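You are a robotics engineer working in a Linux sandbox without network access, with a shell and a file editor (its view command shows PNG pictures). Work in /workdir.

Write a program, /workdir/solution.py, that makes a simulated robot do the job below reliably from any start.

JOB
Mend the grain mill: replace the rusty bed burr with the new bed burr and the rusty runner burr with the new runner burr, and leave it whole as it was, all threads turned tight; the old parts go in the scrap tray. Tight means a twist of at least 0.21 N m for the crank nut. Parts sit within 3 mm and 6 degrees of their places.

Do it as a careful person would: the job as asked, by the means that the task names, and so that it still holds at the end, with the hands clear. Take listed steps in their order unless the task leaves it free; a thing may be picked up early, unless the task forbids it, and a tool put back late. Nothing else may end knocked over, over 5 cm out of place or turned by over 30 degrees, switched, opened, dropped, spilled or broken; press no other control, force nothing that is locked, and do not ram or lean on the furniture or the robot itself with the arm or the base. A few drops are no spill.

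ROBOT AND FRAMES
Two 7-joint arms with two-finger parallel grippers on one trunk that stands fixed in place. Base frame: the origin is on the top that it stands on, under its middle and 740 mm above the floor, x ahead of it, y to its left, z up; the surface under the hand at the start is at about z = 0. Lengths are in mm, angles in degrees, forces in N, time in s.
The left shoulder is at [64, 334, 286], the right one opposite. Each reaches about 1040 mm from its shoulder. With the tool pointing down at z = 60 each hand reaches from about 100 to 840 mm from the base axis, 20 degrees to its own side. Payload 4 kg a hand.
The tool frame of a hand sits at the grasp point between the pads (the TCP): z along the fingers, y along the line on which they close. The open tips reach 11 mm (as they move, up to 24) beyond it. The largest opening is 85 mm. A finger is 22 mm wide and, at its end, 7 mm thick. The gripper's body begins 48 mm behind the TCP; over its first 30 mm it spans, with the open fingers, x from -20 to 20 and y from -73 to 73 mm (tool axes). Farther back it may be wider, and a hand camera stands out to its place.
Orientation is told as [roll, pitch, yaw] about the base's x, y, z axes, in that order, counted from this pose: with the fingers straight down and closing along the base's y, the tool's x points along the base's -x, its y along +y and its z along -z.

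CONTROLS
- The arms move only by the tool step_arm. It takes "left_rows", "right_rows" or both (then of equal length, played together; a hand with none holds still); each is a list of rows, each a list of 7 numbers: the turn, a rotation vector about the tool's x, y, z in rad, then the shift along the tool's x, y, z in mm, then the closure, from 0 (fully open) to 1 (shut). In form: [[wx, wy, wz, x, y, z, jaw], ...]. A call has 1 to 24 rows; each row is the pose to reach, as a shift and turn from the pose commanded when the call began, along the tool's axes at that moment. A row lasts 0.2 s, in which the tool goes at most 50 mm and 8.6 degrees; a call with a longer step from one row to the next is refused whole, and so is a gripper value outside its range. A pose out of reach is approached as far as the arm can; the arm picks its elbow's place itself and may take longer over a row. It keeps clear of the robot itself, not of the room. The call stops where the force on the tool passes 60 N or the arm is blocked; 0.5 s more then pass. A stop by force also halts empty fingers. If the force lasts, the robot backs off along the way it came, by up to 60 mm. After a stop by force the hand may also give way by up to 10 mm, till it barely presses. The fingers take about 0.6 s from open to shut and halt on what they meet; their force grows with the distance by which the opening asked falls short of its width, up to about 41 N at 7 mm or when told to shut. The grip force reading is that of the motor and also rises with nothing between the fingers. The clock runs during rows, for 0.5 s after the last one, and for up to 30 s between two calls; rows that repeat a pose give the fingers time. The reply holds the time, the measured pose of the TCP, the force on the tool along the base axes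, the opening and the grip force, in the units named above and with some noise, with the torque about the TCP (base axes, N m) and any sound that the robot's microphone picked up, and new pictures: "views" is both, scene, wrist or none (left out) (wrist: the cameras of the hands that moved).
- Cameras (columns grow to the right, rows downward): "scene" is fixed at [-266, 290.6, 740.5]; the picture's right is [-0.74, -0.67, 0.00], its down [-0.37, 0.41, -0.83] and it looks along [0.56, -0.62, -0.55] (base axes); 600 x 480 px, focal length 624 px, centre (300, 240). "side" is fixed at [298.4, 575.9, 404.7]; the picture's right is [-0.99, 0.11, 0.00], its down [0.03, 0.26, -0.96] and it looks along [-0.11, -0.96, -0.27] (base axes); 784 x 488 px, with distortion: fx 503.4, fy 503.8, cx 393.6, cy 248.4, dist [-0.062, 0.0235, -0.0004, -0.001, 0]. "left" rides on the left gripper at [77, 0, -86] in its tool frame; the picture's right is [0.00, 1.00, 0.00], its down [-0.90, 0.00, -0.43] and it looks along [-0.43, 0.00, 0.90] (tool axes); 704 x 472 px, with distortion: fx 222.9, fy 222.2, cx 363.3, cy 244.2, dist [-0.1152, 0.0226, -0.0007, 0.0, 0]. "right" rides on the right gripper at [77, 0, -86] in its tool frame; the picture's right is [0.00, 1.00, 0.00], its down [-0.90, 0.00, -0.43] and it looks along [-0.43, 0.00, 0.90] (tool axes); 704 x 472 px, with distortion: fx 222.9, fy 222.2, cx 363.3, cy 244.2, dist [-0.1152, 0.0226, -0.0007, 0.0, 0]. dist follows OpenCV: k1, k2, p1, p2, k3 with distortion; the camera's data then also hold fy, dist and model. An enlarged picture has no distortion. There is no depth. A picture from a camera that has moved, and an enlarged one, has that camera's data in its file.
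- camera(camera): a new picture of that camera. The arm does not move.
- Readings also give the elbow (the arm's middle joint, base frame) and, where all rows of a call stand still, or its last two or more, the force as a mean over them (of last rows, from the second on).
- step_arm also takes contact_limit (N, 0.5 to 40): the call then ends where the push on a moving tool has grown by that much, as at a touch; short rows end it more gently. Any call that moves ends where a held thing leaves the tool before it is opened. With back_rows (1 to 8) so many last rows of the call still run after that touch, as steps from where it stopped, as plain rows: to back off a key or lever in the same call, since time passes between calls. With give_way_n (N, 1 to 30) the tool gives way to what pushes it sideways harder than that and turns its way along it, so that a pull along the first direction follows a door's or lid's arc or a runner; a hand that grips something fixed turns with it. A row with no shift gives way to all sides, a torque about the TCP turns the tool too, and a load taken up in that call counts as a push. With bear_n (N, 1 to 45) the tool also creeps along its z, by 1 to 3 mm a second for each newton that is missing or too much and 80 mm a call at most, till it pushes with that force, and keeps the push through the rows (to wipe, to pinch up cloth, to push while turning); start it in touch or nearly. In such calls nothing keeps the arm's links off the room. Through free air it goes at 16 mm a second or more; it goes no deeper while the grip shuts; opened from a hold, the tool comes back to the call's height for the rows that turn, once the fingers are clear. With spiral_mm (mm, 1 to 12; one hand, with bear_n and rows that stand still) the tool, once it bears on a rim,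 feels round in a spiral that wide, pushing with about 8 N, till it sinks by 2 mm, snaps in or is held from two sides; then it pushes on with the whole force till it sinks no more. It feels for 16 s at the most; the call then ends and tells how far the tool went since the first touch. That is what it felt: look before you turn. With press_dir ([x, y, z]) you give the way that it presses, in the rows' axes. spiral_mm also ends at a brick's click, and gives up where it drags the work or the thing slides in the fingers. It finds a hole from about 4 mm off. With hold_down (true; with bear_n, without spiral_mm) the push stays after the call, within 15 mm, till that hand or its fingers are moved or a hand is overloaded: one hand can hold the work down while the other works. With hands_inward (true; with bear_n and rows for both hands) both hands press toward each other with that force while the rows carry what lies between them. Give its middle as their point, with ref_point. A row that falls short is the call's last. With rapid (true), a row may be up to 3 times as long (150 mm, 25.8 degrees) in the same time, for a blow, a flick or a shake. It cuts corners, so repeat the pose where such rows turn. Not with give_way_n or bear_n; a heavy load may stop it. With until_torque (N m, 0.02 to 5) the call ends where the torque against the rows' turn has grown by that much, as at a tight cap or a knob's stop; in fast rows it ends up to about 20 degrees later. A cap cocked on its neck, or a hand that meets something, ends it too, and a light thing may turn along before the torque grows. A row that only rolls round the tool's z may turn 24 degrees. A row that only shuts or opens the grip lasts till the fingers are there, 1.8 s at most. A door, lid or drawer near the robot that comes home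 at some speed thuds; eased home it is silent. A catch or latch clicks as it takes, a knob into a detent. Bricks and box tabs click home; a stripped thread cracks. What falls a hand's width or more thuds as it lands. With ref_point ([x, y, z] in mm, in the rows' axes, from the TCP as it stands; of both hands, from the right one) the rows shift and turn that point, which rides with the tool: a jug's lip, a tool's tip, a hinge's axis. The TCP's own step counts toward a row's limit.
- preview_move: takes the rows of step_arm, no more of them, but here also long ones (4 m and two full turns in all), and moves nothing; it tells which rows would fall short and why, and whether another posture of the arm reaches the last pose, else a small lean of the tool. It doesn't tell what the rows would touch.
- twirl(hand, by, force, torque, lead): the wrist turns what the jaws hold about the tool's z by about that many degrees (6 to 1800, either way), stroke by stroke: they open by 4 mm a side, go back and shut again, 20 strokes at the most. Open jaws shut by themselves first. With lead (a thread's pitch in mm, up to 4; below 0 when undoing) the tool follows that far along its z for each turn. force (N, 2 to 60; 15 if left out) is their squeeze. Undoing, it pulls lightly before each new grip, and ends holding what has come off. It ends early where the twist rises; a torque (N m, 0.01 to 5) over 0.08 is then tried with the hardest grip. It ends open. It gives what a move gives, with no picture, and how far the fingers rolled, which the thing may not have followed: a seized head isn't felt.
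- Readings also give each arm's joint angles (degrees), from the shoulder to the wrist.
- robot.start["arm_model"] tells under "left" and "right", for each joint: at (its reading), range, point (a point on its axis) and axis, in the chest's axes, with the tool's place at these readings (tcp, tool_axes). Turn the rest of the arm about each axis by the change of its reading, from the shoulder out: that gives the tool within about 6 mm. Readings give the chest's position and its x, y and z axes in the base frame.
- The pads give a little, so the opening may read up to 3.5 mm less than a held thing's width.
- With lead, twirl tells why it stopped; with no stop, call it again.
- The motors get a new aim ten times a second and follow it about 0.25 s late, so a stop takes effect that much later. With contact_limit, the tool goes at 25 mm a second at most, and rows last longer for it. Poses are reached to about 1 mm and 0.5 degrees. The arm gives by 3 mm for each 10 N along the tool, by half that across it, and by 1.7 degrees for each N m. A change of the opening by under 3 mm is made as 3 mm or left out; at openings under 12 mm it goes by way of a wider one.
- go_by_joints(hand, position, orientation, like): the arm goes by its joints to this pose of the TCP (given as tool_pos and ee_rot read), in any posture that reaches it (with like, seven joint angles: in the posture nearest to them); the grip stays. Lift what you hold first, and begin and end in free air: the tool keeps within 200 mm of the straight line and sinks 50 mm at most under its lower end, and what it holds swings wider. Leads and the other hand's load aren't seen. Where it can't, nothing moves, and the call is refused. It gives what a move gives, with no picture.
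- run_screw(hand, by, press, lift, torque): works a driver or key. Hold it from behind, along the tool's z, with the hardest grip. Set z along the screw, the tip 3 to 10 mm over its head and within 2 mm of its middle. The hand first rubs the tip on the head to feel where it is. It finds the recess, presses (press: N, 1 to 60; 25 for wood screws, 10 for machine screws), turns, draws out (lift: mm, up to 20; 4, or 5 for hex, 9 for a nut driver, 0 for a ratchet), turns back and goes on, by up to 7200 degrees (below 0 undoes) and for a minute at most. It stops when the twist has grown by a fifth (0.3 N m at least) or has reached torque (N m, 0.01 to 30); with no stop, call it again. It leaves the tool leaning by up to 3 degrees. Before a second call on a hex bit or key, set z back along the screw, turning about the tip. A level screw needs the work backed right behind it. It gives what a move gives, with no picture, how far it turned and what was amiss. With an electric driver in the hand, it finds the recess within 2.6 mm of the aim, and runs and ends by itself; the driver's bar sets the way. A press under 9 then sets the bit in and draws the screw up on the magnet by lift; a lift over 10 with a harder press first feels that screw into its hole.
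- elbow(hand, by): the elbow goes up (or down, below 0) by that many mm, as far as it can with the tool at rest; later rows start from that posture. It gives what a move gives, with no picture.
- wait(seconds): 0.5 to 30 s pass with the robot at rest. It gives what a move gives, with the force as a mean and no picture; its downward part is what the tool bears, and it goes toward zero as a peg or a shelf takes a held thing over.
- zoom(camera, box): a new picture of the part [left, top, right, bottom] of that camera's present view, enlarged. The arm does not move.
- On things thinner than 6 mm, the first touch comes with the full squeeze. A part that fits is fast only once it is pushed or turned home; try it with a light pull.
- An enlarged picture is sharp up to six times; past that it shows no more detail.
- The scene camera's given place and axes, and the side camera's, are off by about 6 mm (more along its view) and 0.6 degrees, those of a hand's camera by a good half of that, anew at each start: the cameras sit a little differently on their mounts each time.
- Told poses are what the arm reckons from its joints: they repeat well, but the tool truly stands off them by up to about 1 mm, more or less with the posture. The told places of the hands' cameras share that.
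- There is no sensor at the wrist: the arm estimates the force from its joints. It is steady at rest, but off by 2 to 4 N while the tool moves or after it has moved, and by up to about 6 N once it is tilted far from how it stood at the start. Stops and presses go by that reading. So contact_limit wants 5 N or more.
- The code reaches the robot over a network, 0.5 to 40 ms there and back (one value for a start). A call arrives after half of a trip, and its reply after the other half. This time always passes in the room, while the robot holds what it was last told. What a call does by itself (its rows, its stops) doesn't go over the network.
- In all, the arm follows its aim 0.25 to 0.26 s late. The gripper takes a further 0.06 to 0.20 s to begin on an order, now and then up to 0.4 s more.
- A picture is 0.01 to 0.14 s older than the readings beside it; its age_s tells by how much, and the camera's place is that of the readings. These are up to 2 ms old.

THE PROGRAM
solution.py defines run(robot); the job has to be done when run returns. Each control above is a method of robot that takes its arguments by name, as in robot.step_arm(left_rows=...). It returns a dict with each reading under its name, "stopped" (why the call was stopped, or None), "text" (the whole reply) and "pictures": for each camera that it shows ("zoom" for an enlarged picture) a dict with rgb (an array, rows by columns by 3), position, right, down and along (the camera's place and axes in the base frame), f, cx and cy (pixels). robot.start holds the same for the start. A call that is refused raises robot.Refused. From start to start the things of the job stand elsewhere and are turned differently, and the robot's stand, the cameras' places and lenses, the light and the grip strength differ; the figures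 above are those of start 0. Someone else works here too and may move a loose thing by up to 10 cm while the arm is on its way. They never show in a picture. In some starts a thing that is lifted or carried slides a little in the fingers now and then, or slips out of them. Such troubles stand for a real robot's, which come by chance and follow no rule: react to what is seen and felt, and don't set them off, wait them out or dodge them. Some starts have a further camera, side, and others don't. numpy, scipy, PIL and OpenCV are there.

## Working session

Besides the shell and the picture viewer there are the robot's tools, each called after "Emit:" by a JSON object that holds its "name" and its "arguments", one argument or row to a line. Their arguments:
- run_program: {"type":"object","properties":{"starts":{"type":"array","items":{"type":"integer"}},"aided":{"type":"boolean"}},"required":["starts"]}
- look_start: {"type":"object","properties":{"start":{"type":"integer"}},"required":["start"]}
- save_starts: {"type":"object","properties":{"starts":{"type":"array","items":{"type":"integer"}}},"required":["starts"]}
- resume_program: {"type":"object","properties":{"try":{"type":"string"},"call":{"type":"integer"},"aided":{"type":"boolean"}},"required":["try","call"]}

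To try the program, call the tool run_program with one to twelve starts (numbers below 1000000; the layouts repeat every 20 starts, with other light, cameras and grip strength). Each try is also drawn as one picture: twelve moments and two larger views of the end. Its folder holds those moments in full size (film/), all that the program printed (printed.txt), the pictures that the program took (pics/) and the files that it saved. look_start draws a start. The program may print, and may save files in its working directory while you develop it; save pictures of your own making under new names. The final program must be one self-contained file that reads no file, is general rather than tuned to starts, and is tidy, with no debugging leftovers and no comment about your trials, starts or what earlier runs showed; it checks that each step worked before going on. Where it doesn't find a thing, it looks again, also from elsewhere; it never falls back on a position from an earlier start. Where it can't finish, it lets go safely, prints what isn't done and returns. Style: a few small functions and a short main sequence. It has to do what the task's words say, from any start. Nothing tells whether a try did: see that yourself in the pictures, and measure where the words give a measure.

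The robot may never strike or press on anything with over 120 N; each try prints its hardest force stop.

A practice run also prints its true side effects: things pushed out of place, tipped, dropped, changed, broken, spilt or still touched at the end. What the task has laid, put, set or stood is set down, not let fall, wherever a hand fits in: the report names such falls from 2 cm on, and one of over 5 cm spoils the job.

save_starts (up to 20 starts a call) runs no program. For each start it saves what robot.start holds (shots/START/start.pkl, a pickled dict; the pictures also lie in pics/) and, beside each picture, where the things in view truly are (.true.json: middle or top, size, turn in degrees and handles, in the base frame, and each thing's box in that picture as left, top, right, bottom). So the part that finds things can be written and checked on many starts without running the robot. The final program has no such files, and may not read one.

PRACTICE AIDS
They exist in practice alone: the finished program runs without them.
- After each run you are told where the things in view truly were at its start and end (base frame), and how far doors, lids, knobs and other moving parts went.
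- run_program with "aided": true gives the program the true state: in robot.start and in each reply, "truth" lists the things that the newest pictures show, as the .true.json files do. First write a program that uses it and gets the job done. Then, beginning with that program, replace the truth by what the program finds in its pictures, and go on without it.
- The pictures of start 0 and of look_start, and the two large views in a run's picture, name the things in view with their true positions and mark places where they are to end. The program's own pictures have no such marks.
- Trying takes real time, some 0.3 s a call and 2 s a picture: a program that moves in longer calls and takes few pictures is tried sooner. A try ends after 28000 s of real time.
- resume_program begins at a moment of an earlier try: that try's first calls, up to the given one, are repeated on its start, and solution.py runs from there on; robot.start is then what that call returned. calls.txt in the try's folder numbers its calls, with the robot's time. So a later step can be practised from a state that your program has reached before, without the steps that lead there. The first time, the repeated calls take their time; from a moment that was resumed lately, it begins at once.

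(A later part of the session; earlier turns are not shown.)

```bash
cd /workdir && cat src/c_fit.py src/d_parts.py
```

```text
# ---------------------------------------------------------------- fitting outlines
# An outline has a row for each point on an edge: the point, the edge's direction and the normals
# of the two faces that meet there. The point shows if one of those is turned to the camera.

def circle(radius, z, face=1, side=0, count=40):
    out = np.array([unit(a) for a in np.arange(count) * 360 / count])
    return np.hstack([out * radius + z * UP, np.cross(UP, out), np.tile(face * UP, (count, 1)), side * out])


def line(start, end, face=1, side=(0, 0, 0), count=10):
    way = np.subtract(end, start)
    return np.array([[*(start + way * k), *(way / np.linalg.norm(way)), *(face * UP), *side]
                     for k in np.linspace(0.08, 0.92, count)])


def box(length, width, z, face=1, count=10):
    corners = np.array([[1, 1, 1], [-1, 1, 1], [-1, -1, 1], [1, -1, 1]]) * [length / 2, width / 2, z]
    return np.vstack([line(corners[i - 1], corners[i], face, count=count) for i in range(4)])


def carried(poses, points):
    """The points as each of the poses places them."""
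    return points @ poses[:, :3, :3].transpose(0, 2, 1) + poses[:, None, :3, 3]


def in_batches(function, poses):
    return np.hstack([function(some) for some in np.array_split(poses, len(poses) // 400 + 1)])


def edge_meter(view, near, blur):
    """A function that tells how well points with directions lie on the picture's edges, for many poses."""
    sigma = max(blur * view.scale(near), 0.8)
    image = cv2.GaussianBlur(np.log(view.rgb + 25), (0, 0), sigma)
    gx, gy = (cv2.Sobel(image, -1, *d, scale=sigma / 8) for d in ((1, 0), (0, 1)))
    tensor = np.dstack([(gx * gx).sum(2), (gx * gy).sum(2), (gy * gy).sum(2)])

    def meter(poses, points, ways):
        pixels, ahead = (view.project(carried(poses, some)).astype(np.float32) for some in (points, points + ways))
        tx, ty = (ahead - pixels).transpose(2, 0, 1)
        xx, xy, yy = view.sample(tensor, pixels).transpose(2, 0, 1) / (tx * tx + ty * ty + 1e-9)
        across = np.sqrt(np.maximum(ty * ty * xx - 2 * tx * ty * xy + tx * tx * yy, 0))
        along = np.sqrt(np.maximum(tx * tx * xx + 2 * tx * ty * xy + ty * ty * yy, 0))
        return np.maximum(across - along, 0) / (across + 0.08)
    return meter


def eyes_of(view, poses):
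    """The camera's place in the frame of each pose."""
    return np.einsum("kij,ki->kj", poses[:, :3, :3], view.position - poses[:, :3, 3])


def showing(outline, eyes):
    points, _, *normals = np.split(outline, 4, axis=1)
    return np.any([eyes @ normal.T > (points * normal).sum(1) for normal in normals], 0)


def on_edges(view, outline, poses, blur):
    """How well an outline lies on the picture's edges at each pose, from 0 to 1."""
    meter = edge_meter(view, poses[0, :3, 3], blur)

    def mean(some):
        shown = showing(outline, eyes_of(view, some))
        return (meter(some, outline[:, :3], outline[:, 3:6]) * shown).sum(1) / np.maximum(shown.sum(1), 1)
    return in_batches(mean, poses)


def varied(poses, changes, pivot=np.zeros(3)):
    """Poses shifted (first three columns) and turned (last three) about a point of their own frame."""
    changes = np.array(changes, float)
    result = np.broadcast_to(poses, (len(changes), 4, 4)).copy()
    middles = carried(result, pivot[None])[:, 0] + changes[:, :3]
    result[:, :3, :3] = Rotation.from_rotvec(np.radians(changes[:, 3:])).as_matrix() @ result[:, :3, :3]
    result[:, :3, 3] = middles - result[:, :3, :3] @ pivot
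    return result


def fit(view, outline, guess, span=10.0, turn=0.0):
    """Slide an outline over the picture, within span and turn of the guess: its score and pose."""
    rough = max(span / 12, 0.3)
    for blur, reach, swing in ((rough, span, turn), (0.4, 1.5 * rough, turn), (0.18, 0.5, min(turn, 3)),
                               (0.18, 0.12, min(turn, 0.6))):
        steps = np.linspace(-reach, reach, 25 if reach == span else 9)
        yaws = np.linspace(-swing, swing, 31 if swing > 3 else 9 if swing else 1)
        poses = varied(guess, [[x, y, 0, 0, 0, yaw] for x in steps for y in steps for yaw in yaws])
        scores = on_edges(view, outline, poses, blur)
        guess = poses[scores.argmax()]
    return float(scores.max()), guess


# ---------------------------------------------------------------- fitting a part in any attitude

def all_edges(part, eyes):
    """A part's outline and the contours of its round walls, for many eyes: points, directions and which show."""
    x, radius, z = np.array([(x, radius * side, z) for x, radius, low, high in part.walls
                             for z in np.arange(low + 1.5, high, 4) for side in (-1, 1)]).T
    axis, outline = np.c_[x, 0 * x, z], part.outline[::2]
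    out = np.cross(UP, eyes[:, None] - axis)
    contours = axis + out * (radius / np.linalg.norm(out, axis=2))[..., None]
    points = np.hstack([np.broadcast_to(outline[:, :3], (len(eyes), len(outline), 3)), contours])
    _, widest, low, high = part.walls[0]
    share = ((low + high) / 2 - points[..., 2:]) / (eyes[:, None, 2:] - points[..., 2:])
    hidden = (share[..., 0] > 0) & (np.linalg.norm((points + share * (eyes[:, None] - points))[..., :2], axis=2) < widest - 1)
    shown = np.hstack([showing(outline, eyes), np.ones(contours.shape[:2], bool)]) & ~hidden
    return points, np.vstack([outline[:, 3:6], np.tile(UP, (len(axis), 1))]), shown


def stands_out(view, part, poses, step):
    """How much more of the part's colour lies just inside its silhouette than just outside it."""
    ray = poses[:, :3, 3].mean(0) - view.position
    ways = np.cross(ray, unit(np.arange(0, 360, 22.5)).T @ view.axes.T)
    ways /= np.linalg.norm(ways, axis=1, keepdims=True)
    points = carried(poses, part.shell[::2])
    rim = np.take_along_axis(points, (points @ ways.T).argmax(1)[..., None], 1)
    return (view.shows(part.colour, rim - step * ways) - view.shows(part.colour, rim + step * ways)).mean(1)


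def weigh(views, part, poses, blur):
    """For each pose, how well its edges and colour match the pictures, and the share of its edges that shows."""
    def evidence(view, meter, some):
        points, ways, shown = all_edges(part, eyes_of(view, some))
        edges = (meter(some, points, ways) * shown).sum(1) / shown.sum(1)
        score = edges * (1 + view.shows(part.colour, carried(some, part.core)).mean(1)) / 2
        if part.colour != "steel":      # steel mirrors the colour of the table
            score += (stands_out(view, part, some, 1.5 + blur) - 0.3) / 5
        return score, shown.mean(1)
    near = poses[:, :3, 3].mean(0)
    return np.mean([in_batches(partial(evidence, view, edge_meter(view, near, blur)), poses) for view in views], 0)


def evolve(views, part, poses, freedom, random):
    """Keep the best poses and vary them ever less, till one is left."""
    for blur, keep, brood in ((3, 200, 1), (2.5, 100, 20), (1.8, 40, 30), (1.2, 16, 60), (0.8, 8, 100), (0.5, 4, 150),
                              (0.4, 1, 200)):
        changes = random.normal(size=(len(poses), brood, 6)) * blur * np.array(freedom)
        changes *= random.uniform(size=(1, brood, 1)) * (np.arange(brood) > 0)[:, None]
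        poses = varied(np.repeat(poses, brood, 0), changes.reshape(-1, 6), part.middle)
        scores, shown = weigh(views, part, poses, blur)
        sunk = np.maximum(-carried(poses, part.shell[::3])[..., 2].min(1) - 2 * blur, 0)
        worth = ((scores - 0.08 - sunk / 50) * np.sqrt(shown)).reshape(-1, brood)
        best = np.argsort(-worth.max(1))[:keep]
        poses = poses[best * brood + worth[best].argmax(1)]
    return poses[0]


def verdict(views, part, where):
    """How well all pictures agree with a pose if each may be a little off: its worth, its score and the pose."""
    steps = np.linspace(-2.5, 2.5, 11)
    poses = varied(where, [[x, y, 0, 0, 0, 0] for x in steps for y in steps])
    scores, shown = np.array([weigh([view], part, poses, 0.35).max(1) for view in views]).T
    score = float(np.exp(np.log(np.maximum(scores, 0.02)).mean()))
    return (score - 0.08) * np.sqrt(shown.mean()), score, where


def resting_poses(part, point, floor, random, count=9000):
    """Random poses near a point, in which a part rests on a floor with a face of its hull."""
    hull = ConvexHull(part.shell)
    corners = hull.points[hull.simplices]
    areas = np.linalg.norm(np.cross(corners[:, 1] - corners[:, 0], corners[:, 2] - corners[:, 0]), axis=1)
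    faces = hull.equations[random.choice(len(areas), count, p=areas / areas.sum())]
    faces[::4] = [0, 0, -1, 0]
    poses = np.tile(np.eye(4), (count, 1, 1))
    angles = [-bearing(faces.T), 180 - np.degrees(np.arccos(np.clip(faces[:, 2], -1, 1))), random.uniform(0, 360, count)]
    poses[:, :3, :3] = Rotation.from_euler("zyz", np.transpose(angles), degrees=True).as_matrix()
    poses[:, :3, 3] = point + random.normal(size=(count, 3)) * 11 - poses[:, :3, :3] @ part.middle
    poses[:, 2, 3] = floor - faces[:, 3]
    return poses


def fit_freely(views, part, point, floor):
    """Fit a part near a point to several pictures, resting either way round or else leaning: its score and pose."""
    random, sliding, tipping = np.random.default_rng(0), (1.5, 1.5, 0, 0, 0, 5), (1.2, 1.2, 1.2, 3, 3, 3)
    poses = resting_poses(part, point, floor, random)
    first = evolve(views, part, poses, sliding, random)
    second = evolve(views, part, poses[poses[:, :3, 2] @ first[:3, 2] < 0.5], sliding, random)
    resting = max((verdict(views, part, where) for where in (first, second)), key=lambda found: found[0])
    poses[::6] = resting[2]
    poses = varied(poses, random.normal(size=(len(poses), 6)) * [4, 4, 7, 20, 20, 10] + [0, 0, 5, 0, 0, 0], part.middle)
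    leaning = verdict(views, part, evolve(views, part, poses, tipping, random))
    _FREE[:] = [verdict(views, part, first), verdict(views, part, second), leaning]  # DEV
    LOG("free fits", *["%.3f %.2f %s" % (*f[:2], P(f[2])) for f in _FREE])  # DEV
    return (leaning if leaning[0] > 1.15 * resting[0] else resting)[1:]
# ---------------------------------------------------------------- the things

@dataclass(eq=False)
class Handle:
    """A cylinder of a part that the fingers can take."""
    width: float
    tip_z: float        # height of the fingertips over its foot
    foot: np.ndarray = field(default_factory=lambda: np.eye(4))
    headings: tuple = tuple(range(0, 360, 10))
    tilts: tuple = tuple(range(-117, 118, 9))
    slant: float = 27   # the tilt from which on the fingertips reach past its axis

    def grips(self, **choice):
        """Tool poses on it, in the part's frame, for all or the chosen headings and tilts."""
        found, tip = [], finger_reach(self.width)
        for tilt in choice.get("tilts", self.tilts):
            tool = tool_pose([0, 0, 0], 0, tilt)
            on_axis = apply(tool, np.array([-np.clip(tilt / 9, -7, 7), 0, tip - max(abs(tilt) - self.slant, 0) / 9]))
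            lowest = apply(tool, np.array([[-11, 0, tip], [11, 0, tip]]))[:, 2].min()
            found.append(shifted(tool, [-on_axis[0], -on_axis[1], self.tip_z - lowest]))
        turns = np.array([self.foot @ pose([0, 0, 0], heading) for heading in choice.get("headings", self.headings)])
        return (turns[:, None] @ found).reshape(-1, 4, 4)


@dataclass(eq=False)
class Part:
    name: str
    colour: str
    seat_z: float       # height of its underside in the mill
    handles: list       # the first is the one to mount it by
    tilts: tuple        # of the hand that mounts it; a tilt lets the spindle pass the palm
    period: float       # the turn after which it looks the same, 0 if it is round
    solids: list        # upright prisms round it: x, half length, radius, height
    walls: list         # its round walls, the widest first: x, radius, bottom, top
    outline: np.ndarray
    pose: np.ndarray = None
    missing: bool = False   # then pose is only where it was last believed to be
    yaw: float = 0.0        # of its seat

    @property
    def height(self):
        return max(solid[3] for solid in self.solids)

    @property
    def radius(self):
        return self.solids[0][2]

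    @property
    def middle(self):
        return self.solids[0][3] / 2 * UP

    @cached_property
    def core(self):
        """Points inside it."""
        return np.array([[x + a * np.cos(k), 0, height * (k % 3 + 1) / 4] + 0.7 * radius * unit(15 * k)
                         for x, a, radius, height in self.solids[:2] for k in range(24)])

    @cached_property
    def shell(self):
        """Its outermost points."""
        rims = [circle(radius, z, count=24)[:, :3] + [x, 0, 0] for x, radius, *ends in self.walls for z in ends]
        points = np.vstack([self.outline[:, :3], *rims])
        return points[ConvexHull(points).vertices]

    def balls(self, where):
        """Balls that cover it at a pose: x, y, z, radius and the half height that it fills when upright."""
        found = []
        for x, a, radius, height in self.solids:
            half = height / (2 + 2 * int(height / radius / 1.2))
            for u, z in product(np.linspace(-a, a, a // 7 + 1), np.arange(half, height, 2 * half)):
                found.append((*apply(where, np.array([x + u, 0, z])), np.hypot(radius, half), half))
        return np.array(found)

    def hull(self, where):
        return apply(where, self.shell)

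    def underside(self, where):
        return self.hull(where)[:, 2].min()

    def lose(self, where, how):
        self.pose, self.missing = where, True
        raise Failed(f"the {self.name} {how}")


def both_ways(width, tip_z, height):
    return [Handle(width, tip_z), Handle(width, tip_z, pose(height * UP, pitch=180))]


def bed_burr(name, colour):
    outline = np.vstack([circle(28.8, 12, 1, 1), circle(29, 0, -1, 1), box(18.5, 18.5, 12), box(18.5, 18.5, 0, -1)])
    return Part(name, colour, 92, both_ways(58, 1.2, 12), (27,), 90, [(0, 0, 29, 12)], [(0, 29, 0, 12)], outline)


def runner_burr(name, colour):
    outline = np.vstack([circle(28.6, 12, 1, 1), circle(29, 0, -1, 1, 20), circle(10, 58, 1, 1, 20), box(14, 14, 68),
                         circle(4.4, 68, count=20), circle(4.4, 0, -1, count=10)])
    return Part(name, colour, 104, [Handle(20, 31), Handle(58, -2)], (38, 20, 0), 90, [(0, 0, 29, 12), (0, 0, 10, 68)],
                [(0, 29, 0, 12), (0, 10, 14, 58)], outline)


def mill_hopper():
    outline = np.vstack([circle(28.5, 77.7, 1, 1), circle(25.7, 77.7), circle(39, 0, -1, 1)])
    walls = [(0, 36, 4, 40), (0, 26.5, 49, 73)]
    return Part("hopper", "green", PLATE_Z, [Handle(57, 58)], (0,), 0, [(0, 0, 39, 77)], walls, outline)


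def mill_crank():
    faces = [[circle(15, z, face, face < 0), box(14.5, 14.5, z, face)] for z, face in ((12, 1), (0, -1))]
    bar = [line([18, 8 * side, z], [x, 6.3 * side, z], face, (0, side * (face < 0), 0))
           for side in (-1, 1) for x, z, face in ((72, 7.5, 1), (92, 3.5, -1))]
    handles = [Handle(30, 2, headings=(-10, 0, 10), tilts=(0, 14, 28)),
               Handle(30, 2, headings=(165, 180, 195), tilts=(0, -14, -28)), Handle(22, 17, pose([85, 0, 0]), slant=54),
               Handle(22, 8, pose([85, 0, 40], pitch=180), (-10, 0, 10, 170, 180, 190), range(-36, 37, 9)),
               Handle(22, 6, pose([85, 0, 40], pitch=180), (80, 90, 100, 260, 270, 280), (-63, -54, 54, 63))]
    solids = [(0, 0, 15, 12), (45, 33, 8, 8), (85, 0, 11, 40)]
    return Part("crank", "black", 162, handles, (0,), 360, solids, [(0, 15, 0, 12), (85, 11, 18, 38)],
                np.vstack([*faces[0], *faces[1], *bar]))


def crank_nut():
    outline = np.vstack([circle(4.3, 15), circle(14.3, 15), circle(14.3, 4, -1), circle(10, 0, -1), circle(4.3, 0, -1)])
    return Part("crank nut", "brass", 174, both_ways(29, 3.5, 15), (0,), 0, [(0, 0, 14.5, 15)],
                [(0, 14.7, 4, 15), (0, 10, 0, 4)], outline)


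def frame(length, width, band):
    return lambda x, y: strip(-length - band, length + band, 0, width + band)(x, y) & ~strip(-length, length, 0, width)(x, y)


TIP = np.vstack([circle(3, 0), circle(4, -1, count=20)])
TRAY_RIM = box(199, 119, 22, count=20)
DISC_MARKS = [("steel", 12, ring(15, 27), 1), ("steel", 4, ring(34, 44), -1)]
MILL_MARKS = [("green", PLATE_Z, strip(-58, 58, 0, 58), 0.7), ("green", PLATE_Z, frame(68, 68, 20), -0.4),
              ("brass", TIP_Z, ring(5, 12), 0.3)]
TRAY_MARKS = [("steel", 10, strip(-88, 88, 0, 48), 0.7), ("steel", 15, frame(106, 66, 16), -0.7),
              ("wood", 10, strip(-88, 88, 0, 48), -0.3), ("wood", 15, frame(106, 66, 16), 0.3)]
LEAFLET_MARKS = [("paper", 8, strip(4, 16, 0, 205), 0.5), ("paper", 45, strip(30, 36, 0, 205), 0.2),
                 ("wood", 0, strip(-22, -6, 0, 205), 0.3), ("paper", 0, strip(-22, -6, 0, 205), -0.3),
                 ("paper", 8, strip(4, 16, 220, 250), -0.3), ("paper", 45, strip(30, 36, 220, 250), -0.2)]

# Obstacles are upright prisms with rounded corners: x, y, half length, half width, radius, height.
MILL_SOLIDS = [(0, 0, 80, 80, 0, 18), (0, 0, 64, 64, 0, PLATE_Z), (0, 0, 0, 0, 33, 92), (0, 0, 0, 0, 13, 104),
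               (0, 0, 0, 0, 4, TIP_Z)]
TRAY_SOLIDS = [(0, 59, 100, 0, 2, 22), (0, -59, 100, 0, 2, 22), (99, 0, 0, 60, 2, 22), (-99, 0, 0, 60, 2, 22)]
LEAFLET_SOLIDS = [(100 + 9 * k, 0, 100 - 9 * k, 212, 0, 25 * k + 18) for k in range(11)]
TRUNK_SOLIDS = [(60, 330, 0, 0, 50, 999), (60, -330, 0, 0, 50, 999), (0, 0, 0, 0, 48, 110), (-20, 0, 90, 35, 0, 130),
                (-60, 0, 65, 0, 22, 200), (-80, 0, 65, 0, 22, 300), (-100, 0, 65, 0, 22, 999)]


def placed(where, solids):
    """Solids in the base frame: x, y, half length, half width, radius, top, yaw."""
    return [(*apply(where, np.array([x, y, 0.0]))[:2], a, b, radius, where[2, 3] + height, yaw_of(where))
            for x, y, a, b, radius, height in solids]


def bounds(part):
    """A part as obstacles."""
    if lean_of(part.pose) < 10:
        return placed(part.pose, [(x, 0, a, 0, radius, height) for x, a, radius, height in part.solids])
    return [(x, y, 0, 0, radius, z + radius, 0) for x, y, z, radius, _ in part.balls(part.pose)]


def beside(points, obstacles):
    """Level distance from each point to each obstacle, below 0 inside it."""
    x, y, a, b, radius, _, yaw = np.array(obstacles, np.float32).T
    dx, dy = points[..., :1] - x, points[..., 1:2] - y
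    c, s = np.cos(np.radians(yaw)), np.sin(np.radians(yaw))
    u, v = abs(c * dx + s * dy) - a, abs(c * dy - s * dx) - b
    return np.where(np.minimum(u, v) > 0, np.hypot(u, v), np.maximum(u, v)) - radius


def clearance(tools, balls, obstacles):
    """Least room between the obstacles and balls (x, y, z, radius, half height) that ride with each tool pose."""
    points = carried(tools, balls[:, :3]).astype(np.float32)
    over = points[..., 2:] - balls[:, 4:] - np.array(obstacles)[:, 5]
    return np.maximum(beside(points, obstacles) - balls[:, 3:4], over).min((1, 2))


def finger_reach(width):
    return np.interp(width, [17, 29, 42, 59, 72, 85], [24.7, 24, 22.6, 19.6, 16, 11])


def hand_balls(width):
    """The hand and wrist as balls in the tool frame; the first is the camera."""
    tip, half = finger_reach(width), width / 2
    balls = [(77, 0, -100, 28), (0, 0, -62, 20), (0, 0, -100, 42), (0, 0, -135, 42)]
    balls += [(0, 0, z, 48) for z in range(-170, -330, -38)]
    for side in (-1, 1):
        balls += [(x, side * (half + 4), tip - back, 4) for x in (-7, 7) for back in (4, 15, 27)]
        balls += [(0, side * (half + 12), tip - 42, 13), (0, side * (half / 2 + 32), -62, 20), (45, side * 20, -160, 32)]
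    return np.array([(*ball, ball[3]) for ball in balls], float)
```

```bash
cd /workdir && cat src/e_arm.py src/f_bench.py
```

```text
# ---------------------------------------------------------------- an arm

TIME_LIMIT = 1800.0
UPPER_ARM, FOREARM, HAND = 420.8, 314.3, 309.5


class Arm:
    def __init__(self, robot, side):
        self.robot, self.side, self.reading = robot, side, robot.start
        self.sign = 1 if side == "left" else -1
        self.shoulder = np.array([*robot.start["arm_model"][side]["point"][0][:2], 0]) + robot.start["chest position"]
        self.mount = np.zeros(6)
        self.opening = 85.0
        self.part, self.hold = None, None   # what it holds, and its pose in the tool frame
        self.width = 0.0                    # of that part between the fingers
        self.parked = self.slipped = False
        self.refused = []                   # tool poses that it could not get to
        self.start_tool, self.lens = self.tool, robot.start["pictures"][side]
        self.tint = tint_of(self.lens)

    def read(self, name):
        return np.array(self.reading[f"{self.side}_{name}"], float)

    @property
    def tool(self):
        roll, tilt, yaw = self.read("ee_rot")
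        return tool_pose(self.read("tool_pos"), yaw + 180, tilt, roll)

    def call(self, control, **arguments):
        """Run a control that moves the arm; tells whether it was stopped early."""
        try:
            self.reading = getattr(self.robot, control)(**arguments)
        except self.robot.Refused as refusal:
            raise Failed(f"the {self.side} arm refused a move: {refusal}") from refusal
        LOGCALL(self, control, arguments)  # DEV
        if self.part and not self.feels(self.width):
            part, self.part, self.slipped = self.part, None, True
            part.lose(self.tool @ self.hold, "slipped in the fingers")
        return bool(self.reading["stopped"])

    def feels(self, width):
        return abs(self.read("grip_width") - width + 1) < 3.5 and self.read("finger_force") > 10

    def rows(self, tools):
        steps = np.linalg.inv(self.tool) @ np.array(tools)
        turns = Rotation.from_matrix(steps[:, :3, :3]).as_rotvec()
        return [[*map(float, turn), *map(float, step[:3, 3]), 1 - self.opening / 85] for turn, step in zip(turns, steps)]

    def step(self, rows, **options):
        return self.call("step_arm", **{f"{self.side}_rows": rows}, **options)

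    def polar(self, tool):
        heading, tilt, roll = tool_angles(tool)
        offset = tool[:3, 3] - self.shoulder
        return np.array([bearing(offset), np.hypot(*offset[:2]), tool[2, 3], wrap(heading - bearing(offset)), tilt, roll])

    def from_polar(self, azimuth, radius, z, turn=0.0, tilt=0.0, roll=0.0):
        return tool_pose(self.shoulder * [1, 1, 0] + radius * unit(azimuth) + z * UP, azimuth + turn, tilt, roll)

    def path(self, corners, stride, swing=7.6):
        """Poses through the corners, on arcs round the shoulder and never twisting the wrist past its back."""
        poses = []
        for start, end in zip(corners, corners[1:]):
            a, b = self.polar(start), self.polar(end)
            d = b - a
            length = np.linalg.norm([np.radians(d[0]) * max(a[1], b[1]), d[1], d[2]])
            count = int(max(length / stride, np.hypot(abs(d[0] + d[3]) + abs(d[5]), d[4]) / swing)) + 1
            poses += [self.from_polar(*(a + d * k / count)) for k in range(1, count + 1)]
        return poses

    def move(self, *corners, stride=40.0, **options):
        """Go through the corners; tells whether the hand was stopped or fell short."""
        poses = self.path([self.tool, *[corner for corner in corners for _ in range(2)][:-1]], stride)
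        for first in range(0, len(poses), 22):
            some = poses[first:first + 22]
            if self.step(self.rows(some), **options) or np.linalg.norm((self.tool - some[-1])[:3, 3]) > 8:
                return True
        return False

    def settle(self, tool):
        """Take out what is left of the way to a pose."""
        if np.linalg.norm(self.tool[:3, 3] - tool[:3, 3]) > 1.3:
            self.move(tool, stride=10)

    def rise(self, by, stride=20.0):
        return self.move(shifted(self.tool, by * UP), stride=stride)

    def grip(self, opening):
        self.opening = float(np.clip(opening, 0, 85))
        self.step([[0, 0, 0, 0, 0, 0, 1 - self.opening / 85]] * 2)

    def reach(self, tools):
        """Margin of each tool pose to the ends of the arm's reach, to its easy turns and to the mast."""
        wrists = tools[:, :3, 3] - HAND * tools[:, :3, 2] - self.shoulder
        distance, azimuth = np.linalg.norm(wrists, axis=1), bearing(wrists.T)
        sag = np.arccos(np.clip((distance ** 2 + FOREARM ** 2 - UPPER_ARM ** 2) / (2 * distance * FOREARM), -1, 1))
        slope = np.arcsin(wrists[:, 2] / distance) - sag
        forearms = np.cos(slope) * unit(azimuth) + np.outer(UP, np.sin(slope))
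        forearms = np.einsum("ik,kij->jk", forearms, tools[:, :3, :3])
        bend, twist = np.degrees(np.arccos(np.clip(forearms[2], -1, 1))), bearing(forearms)
        turn = wrap(bearing(tools[:, :3, 0].T) - azimuth)
        past_mast = np.where(-self.sign * wrists[:, 1] > 300, 45 + wrists[:, 0] * 330 / (abs(wrists[:, 1]) + 1), 99)
        level = np.minimum(400 * (0.42 - abs(tools[:, 2, 1])), 600 * (-0.12 - tools[:, 2, 2]))
        return np.min([distance - 258, 716 - distance, 125 - abs(turn), 150 - abs(twist), 4 * (bend - 8), 3 * (118 - bend),
                       past_mast, level], 0) / 2

    def trust(self, tools):
        """Near 0 for tool poses like one that it could not get to, else 1."""
        return np.prod([np.ones(tools.shape[:-2]), *(1 - likeness(tools, tool) for tool in self.refused)], 0)

    def can_follow(self, *corners):
        paths = (self.path([self.tool, *corners], stride, stride / 4) for stride in (120, 180, 270, 400, 999))
        rows = self.rows(next(path for path in paths if len(path) <= 24))
        try:
            answer = self.robot.preview_move(**{f"{self.side}_rows": rows})["text"]
        except self.robot.Refused as refusal:
            answer = str(refusal)
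        LOGPIC(self, {}), LOG("preview", len(rows), answer[:300])  # DEV
        return "every row is in reach" in answer

    def unfold(self, azimuth, radius, z):
        """Go high over the table, with the elbow up and the wrist untwisted."""
        self.refused.clear()
        self.call("go_by_joints", hand=self.side, position=self.from_polar(azimuth, radius, z)[:3, 3].tolist(),
                  orientation=[0, 0, float(wrap(azimuth + 180))], like=[-self.sign * azimuth, 0, 0, 90, 0, 90, 0])

    def straighten(self):
        """Rise from where it is stuck and unfold there."""
        azimuth, radius, z = self.polar(self.tool)[:3]
        self.rise(max(330 - z, 1))
        self.unfold(np.clip(azimuth, -75, 75), np.clip(radius, 300, 420), 400)

    def view(self, picture):
        return View({**picture, "rgb": (picture["rgb"] / self.tint).astype(np.float32)}, self.mount)

    def look(self):
        reply = self.robot.camera(camera=self.side)
        LOGPIC(self, reply)  # DEV
        return self.view(reply["pictures"][self.side])

    def zoom(self, points, margin):
        """An enlarged picture of these points, or None if they are out of view."""
        moved, lens = self.tool @ np.linalg.inv(self.start_tool), self.lens
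        axes = {key: moved[:3, :3] @ lens[key] for key in ("right", "down", "along")}
        view = View({**lens, **axes, "position": apply(moved, np.array(lens["position"]))}, self.mount)
        pixels, pad = view.project(points), margin * view.scale(points.mean(0))
        low = np.maximum(pixels.min(0) - pad, 0)
        high = np.minimum(pixels.max(0) + pad, np.array(view.rgb.shape[1::-1]) - 1)
        if pad < 0 or (high - low).min() < 8:
            return None
        reply = self.robot.zoom(camera=self.side, box=[int(v) for v in (*low, *high)])
        LOGPIC(self, reply)  # DEV
        return self.view(reply["pictures"]["zoom"])
# ---------------------------------------------------------------- the bench

@dataclass
class Bench:
    """What is known of the table and the things on it."""
    left: Arm
    right: Arm
    nut: Part = field(default_factory=crank_nut)
    crank: Part = field(default_factory=mill_crank)
    hopper: Part = field(default_factory=mill_hopper)
    old_runner: Part = field(default_factory=lambda: runner_burr("rusty runner burr", "rust"))
    old_bed: Part = field(default_factory=lambda: bed_burr("rusty bed burr", "rust"))
    new_runner: Part = field(default_factory=lambda: runner_burr("new runner burr", "steel"))
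    new_bed: Part = field(default_factory=lambda: bed_burr("new bed burr", "steel"))
    mill: np.ndarray = None
    tray: np.ndarray = None
    bare: np.ndarray = None                         # map of where the table is known to be free
    others: list = field(default_factory=list)      # obstacles that the job has no use for

    @property
    def parts(self):
        return [self.nut, self.crank, self.hopper, self.old_runner, self.old_bed, self.new_runner, self.new_bed]

    def seat(self, part):
        return pose(self.mill[:3, 3] + part.seat_z * UP, part.yaw)

    def on_spindle(self, where):
        return gap(where, self.mill) < 6 and lean_of(where) < 7

    def central(self, poses):
        """Less for places far from the mill, from which a part might roll off the table."""
        return np.interp([gap(where, self.mill) for where in poses], [300, 600], [1, 0.35])[:, None]

    def fixtures(self):
        return placed(np.eye(4), TRUNK_SOLIDS) + self.others

    def obstacles(self, but=None):
        found = self.fixtures() + placed(self.mill, MILL_SOLIDS)
        found += placed(self.tray, TRAY_SOLIDS) if self.tray is not None else []
        known = [part for part in self.parts if part.pose is not None and not part.missing and part is not but]
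        return found + [solid for part in known for solid in bounds(part)]

    def comfort(self, arm, part, width, tools, floor=0.0):
        """How well each tool pose suits taking or leaving a part that rests at this height; 0 if it does not."""
        balls, result = hand_balls(width + 16), np.zeros(len(tools))
        lowest = (tools[:, 2, :3] @ balls[:, :3].T + tools[:, 2, 3:] - balls[:, 3]).min(1) - floor
        fine = np.flatnonzero((lowest > 0.3) & (abs(tools[:, 2, 1]) < 0.42))
        reach = np.minimum(arm.reach(tools[fine]), arm.reach(pose(110 * UP) @ tools[fine]))
        fine, reach = fine[reach > 3], reach[reach > 3]
        solids = [solid for solid in self.obstacles(part) if solid[5] > floor + 1]
        room = in_batches(partial(clearance, balls=balls, obstacles=solids), tools[fine])
        margin = np.min([reach, room, 25 * lowest[fine] - 5], 0)
        result[fine] = (margin > 3) * (np.minimum(margin, 25) + np.minimum(room, 60) / 20 + reach / 30 - 8 * tools[fine, 2, 2])
        return result


def load_balls(arm, tools):
    """The hand and what it holds as balls, for a way through these tool poses."""
    if not arm.part:
        return hand_balls(arm.opening)
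    load = arm.part.balls(arm.hold)
    if max(lean_of(tool @ arm.hold) for tool in tools) > 20:
        load[:, 4] = load[:, 3]
    return np.vstack([hand_balls(arm.width), load])


def detours(arm, target):
    """Lists of poses to go by, with their costs: up, across and down, with the hand leaning or set upright."""
    ends = []
    for end in (arm.polar(arm.tool), arm.polar(target)):
        raised = [(lift, end + [0, 0, lift, 0, 0, 0]) for lift in (0, 20, 50, 90, 140, 200, 270)]
        upright = [(lift + 60, [top, top * [1, 1, 1, 1, 0, 0]]) for lift, top in raised[2::2] if np.hypot(*end[4:]) > 5]
        ends.append([(lift, [top]) for lift, top in raised] + upright)
    for (up, first), (down, last) in product(*ends):
        halfway = (first[-1] + last[-1]) / 2
        for cost, via in ((0, []), (30, [halfway * [1, 0.8, 1, 1, 1, 1]]), (250, [(-55 * arm.sign, 400, 300, halfway[3])])):
            yield up + cost + down, first + via + last[::-1]


def routes(bench, arm, target):
    """Ways to a pose, each with its room and its margin of reach; best first."""
    start, obstacles, found = arm.tool, [], []
    top = shifted(start, 270 * UP)[None]
    for solid in bench.obstacles(arm.part):
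        overlap = max(4 - clearance(top, load_balls(arm, top), [solid])[0], 0)    # that rising would not end
        obstacles.append((*solid[:4], solid[4] - overlap, *solid[5:]))
    if gap(start, target) > 80 or start[:3, 2] @ target[:3, 2] < 0.9:
        obstacles.append((0, 0, 999, 999, 0, 70, 0))    # keep above low things that were not noticed
    for cost, detour in sorted(detours(arm, target), key=lambda way: way[0]):
        corners = [arm.from_polar(*corner) for corner in detour]
        poses = np.array(arm.path([corners[0], *corners], 20.0))
        room = min(clearance(poses, load_balls(arm, corners), obstacles).min(), 20)
        reach = np.clip(arm.reach(poses).min(), -24, 3)
        corners = [corner for corner in corners if min(abs(corner - end).max() for end in (start, target)) > 0.01]
        found.append((room + reach / 2 - cost / 100, corners, room, reach))
        if room == 20 and reach == 3:
            break
    return [route[1:] for route in sorted(found, key=lambda route: -route[0])]


def travel(bench, arm, target):
    if arm.reading["t"] > TIME_LIMIT:
        raise Hopeless("the time is up")
    ways = routes(bench, arm, target)[:20:4]
    corners = next((corners for corners, room, reach in ways
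                    if room > 14 and reach == 3 or room > 0 and arm.can_follow(*corners, target)), ways[0][0])
    LOG("travel room %.0f reach %.0f via" % next(w[1:] for w in ways if w[0] is corners), [round(c[2, 3]) for c in corners])  # DEV
    arm.parked = False
    if arm.move(*corners, target, stride=30.0 if arm.part else 40.0):
        arm.straighten()
        arm.refused.append(target)
        raise Failed(f"the {arm.side} arm was held up on its way")
    if abs(np.sin(np.radians(arm.read("joint angles")[1:3])).prod()) > 0.4:
        arm.call("elbow", hand=arm.side, by=250)


def can_reach(bench, arm, tool):
    """Whether the arm can come down to a tool pose."""
    above = shifted(tool, 90 * UP)
    corners, room, _ = routes(bench, arm, above)[0]
    if room > 0 and arm.can_follow(*corners, above, tool):
        return True
    arm.refused.append(tool)
    return False


def best_in_reach(bench, arm, scores, *tools):
    """Index of the best score whose tool poses the arm can get to, or None."""
    for _ in range(25):
        worth = scores * np.prod([arm.trust(some) for some in tools], 0)
        at = np.unravel_index(worth.argmax(), worth.shape)
        if worth[at] < 2:
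            break
        LOG("try %.1f" % worth[at], *[np.round(arm.polar(some[at])) for some in tools])  # DEV
        if all(can_reach(bench, arm, some[at]) for some in tools):
            return at
    return None


def hover(bench, arm, point, unlike=()):
    """Bring the camera to where it sees a point, from another side than in those views; tells whether it can."""
    ahead, balls, obstacles = bearing(point - arm.shoulder), hand_balls(85), bench.obstacles()
    tools = np.array([pose(point * [1, 1, 0], ahead + turn) @ tool_pose([-back, side, z], 0, tilt)
                      for z in (250, 320, 400) for back, tilt in ((40, 0), (130, 20), (-60, 0), (220, 35))
                      for turn in (0, -45, 45, -85, 85) for side in (0, -140, 140)])
    rays = carried(tools, balls[:1, :3])[:, 0] - point
    rays /= np.linalg.norm(rays, axis=1, keepdims=True)
    lines = point + rays[:, None] * np.arange(50, 200, 15)[:, None]
    hidden = ((beside(lines, obstacles) < 10) & (lines[..., 2:] < np.array(obstacles)[:, 5])).any((1, 2))
    news = [np.linalg.norm(rays - (view.position - point) / np.linalg.norm(view.position - point), axis=1) for view in unlike]
    room = np.minimum(clearance(tools, balls, obstacles), arm.reach(tools))
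    worth = np.minimum(room, 20) + 15 * ~hidden + 20 * np.min([np.full(len(tools), 0.6), *news], 0) - np.arange(len(tools)) / 30
    at = best_in_reach(bench, arm, (room > 8) * worth, tools)
    if at is not None:
        arm.opening = 85.0
        travel(bench, arm, tools[at])
    return at is not None


def park(bench, arm):
    if not arm.parked:
        travel(bench, arm, arm.from_polar(*PARKING[arm.side]))
        arm.unfold(*PARKING[arm.side])
        arm.parked = True


# ---------------------------------------------------------------- the first look round

PARKING = {"left": (45, 300, 450), "right": (-95, 300, 450)}
LOOKOUTS = [(-45, 280, 420), (0, 330, 400), (-70, 480, 400), (-35, 480, 400)]


def find_mill(bench, views):
    for lookout in LOOKOUTS:
        bench.left.unfold(*lookout)
        views.append(bench.left.look())
        score, bench.mill = match(views, MILL_MARKS, range(-45, 45, 9), agree=2)
        LOG("mill %.2f" % score, P(bench.mill))  # DEV
        if score > 0.55:
            return
    raise Failed("the mill was not found")


def calibrate(bench, views):
    """Look at the spindle's tip from several sides to learn both its place and the camera's error."""
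    arm, tip, seen = bench.left, pose(bench.mill[:3, 3] + TIP_Z * UP), []
    outline, ahead = np.vstack([TIP, circle(4.3, 0), circle(14.3, 0)]), bearing(tip[:3, 3] - arm.shoulder)
    for turn, tilt, back, z in ((0, 0, 40, 330), (75, 0, 0, 250), (45, 30, 0, 270), (0, 0, 70, 250), (-75, 0, 0, 250)):
        travel(bench, arm, tool_pose(bench.mill[:3, 3] - back * unit(ahead + turn) + z * UP, ahead + turn, tilt))
        views.append(arm.look())
        view = arm.zoom(tip[None, :3, 3], 32)
        score, found = fit(view, outline, tip, 16)
        if score > 0.25:
            tip = fit(view, TIP, found, 1)[1]
            seen.append((view, view.project(tip[:3, 3])))
        LOG("cal %.2f" % score, P(tip))  # DEV
    if len(seen) < 4:
        raise Failed("the crank nut was not found on the mill")

    def misses(x):
        off = [(View(view.picture, x[:6]).project(x[6:]) - pixel) / view.scale(x[6:]) for view, pixel in seen]
        return np.concatenate([np.ravel(off) / 0.25, x[:3] / 3.5, x[3:6] / 0.35, [(x[8] - TIP_Z) / 0.7]])
    solved = least_squares(misses, np.r_[np.zeros(6), tip[:3, 3]], loss="soft_l1").x
    LOG("calib", np.round(solved, 2), np.round(misses(solved)[:-7] * .25, 2))  # DEV
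    arm.mount, bench.mill[:2, 3] = solved[:6], solved[6:8]


def note_mill(bench, views):
    """Note how the mill and its crank are turned, to put all back that way."""
    yaws = np.arange(-180, 180, 1.0)
    bars = np.array([[bench.mill[:3, 3] + r * unit(yaw) + 169 * UP for r in range(40, 70, 3)] for yaw in yaws])
    dark = sum(view.shows("black", bars).mean(1) for view in views)
    crank_yaw = bearing(sum(unit(yaw) for yaw in yaws[dark > 0.9 * dark.max()]))
    plates = [fit(views[0], box(*size, PLATE_Z, count=20), bench.mill, 2, 12) for size in ((120, 128), (128, 120))]
    bench.mill = pose(bench.mill[:3, 3], yaw_of(max(plates, key=lambda plate: plate[0])[1]))
    LOG("crank yaw %.1f plate %.1f" % (crank_yaw, yaw_of(bench.mill)), [round(p[0], 2) for p in plates])  # DEV
    for part in bench.parts:
        part.yaw = yaw_of(bench.mill) if part in (bench.old_bed, bench.new_bed) else crank_yaw
        if part not in (bench.new_bed, bench.new_runner):
            part.pose = bench.seat(part)


def find_new_burrs(bench, views):
    """The two steel discs, told apart by a close look at one."""
    first = match(views, DISC_MARKS, agree=3)
    second = match(views, DISC_MARKS, allowed=~around(first[1], 50), agree=3)
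    LOG("discs %.2f %.2f" % (first[0], second[0]), P(first[1]), P(second[1]))  # DEV
    burrs = [bench.new_bed, bench.new_runner]
    hover(bench, bench.left, first[1][:3, 3])
    views.append(bench.left.look())
    fits = [sight(bench.left, burr, first[1], 12) for burr in burrs]
    if fits[1][0] > fits[0][0]:
        burrs.reverse(), fits.reverse()
    burrs[0].pose, burrs[0].missing = fits[0][1], fits[0][0] < GOOD_FIT
    burrs[1].pose, burrs[1].missing = second[1], second[0] < 0.6


def note_table(bench, views):
    """Find the tray, the leaflet, the new burrs and whatever else stands on the table."""
    score, tray = match(views, TRAY_MARKS, range(0, 180, 10), agree=2)
    bench.tray = tray if score > 0.75 else None
    LOG("tray %.2f" % score, P(tray))  # DEV
    score, leaflet = match(views, LEAFLET_MARKS, range(-30, 31, 3), agree=2)
    LOG("leaflet %.2f" % score, P(leaflet))  # DEV
    bench.others = placed(leaflet, LEAFLET_SOLIDS) if score > 0.5 else []
    find_new_burrs(bench, views)
    solid = [np.max([cv2.blur(view.plane("wood", z), (3, 3)) for view in views], 0) < 0.6 for z in (0, 25, 50, 75)]
    cells = np.dstack([GRID_X, GRID_Y])
    unknown = solid[0] & solid[1] & (beside(cells, bench.obstacles()).min(2) > 12)
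    count, labels = cv2.connectedComponents(cv2.morphologyEx(unknown.astype(np.uint8), cv2.MORPH_OPEN, np.ones((7, 7))))
    for blob in (labels == k for k in range(1, count)):
        middle, radius = cv2.minEnclosingCircle(cells[blob].astype(np.float32))
        if radius < 90 and solid[0][around(pose([*middle, 0]), radius + 25) & ~blob].mean() < 0.35:
            bench.others.append((*middle, 0, 0, radius, 25 * sum(level[blob].mean() > 0.3 for level in solid) + 10, 0))
            LOG("other", np.round(bench.others[-1]))  # DEV
    own = [around(part.pose, 45) for part in (bench.new_bed, bench.new_runner) if not part.missing]
    bench.bare = np.any([~solid[0], *own], 0)
    SAVE("bare.png", bench.bare)  # DEV


def survey(bench):
    views = [arm.view(arm.lens) for arm in (bench.right, bench.left)]
    bench.right.unfold(*PARKING["right"])
    bench.right.parked = True
    find_mill(bench, views)
    calibrate(bench, views)
    views[1:] = [View(view.picture, bench.left.mount) for view in views[1:]]
    note_mill(bench, views[-5:])
    note_table(bench, views)
```

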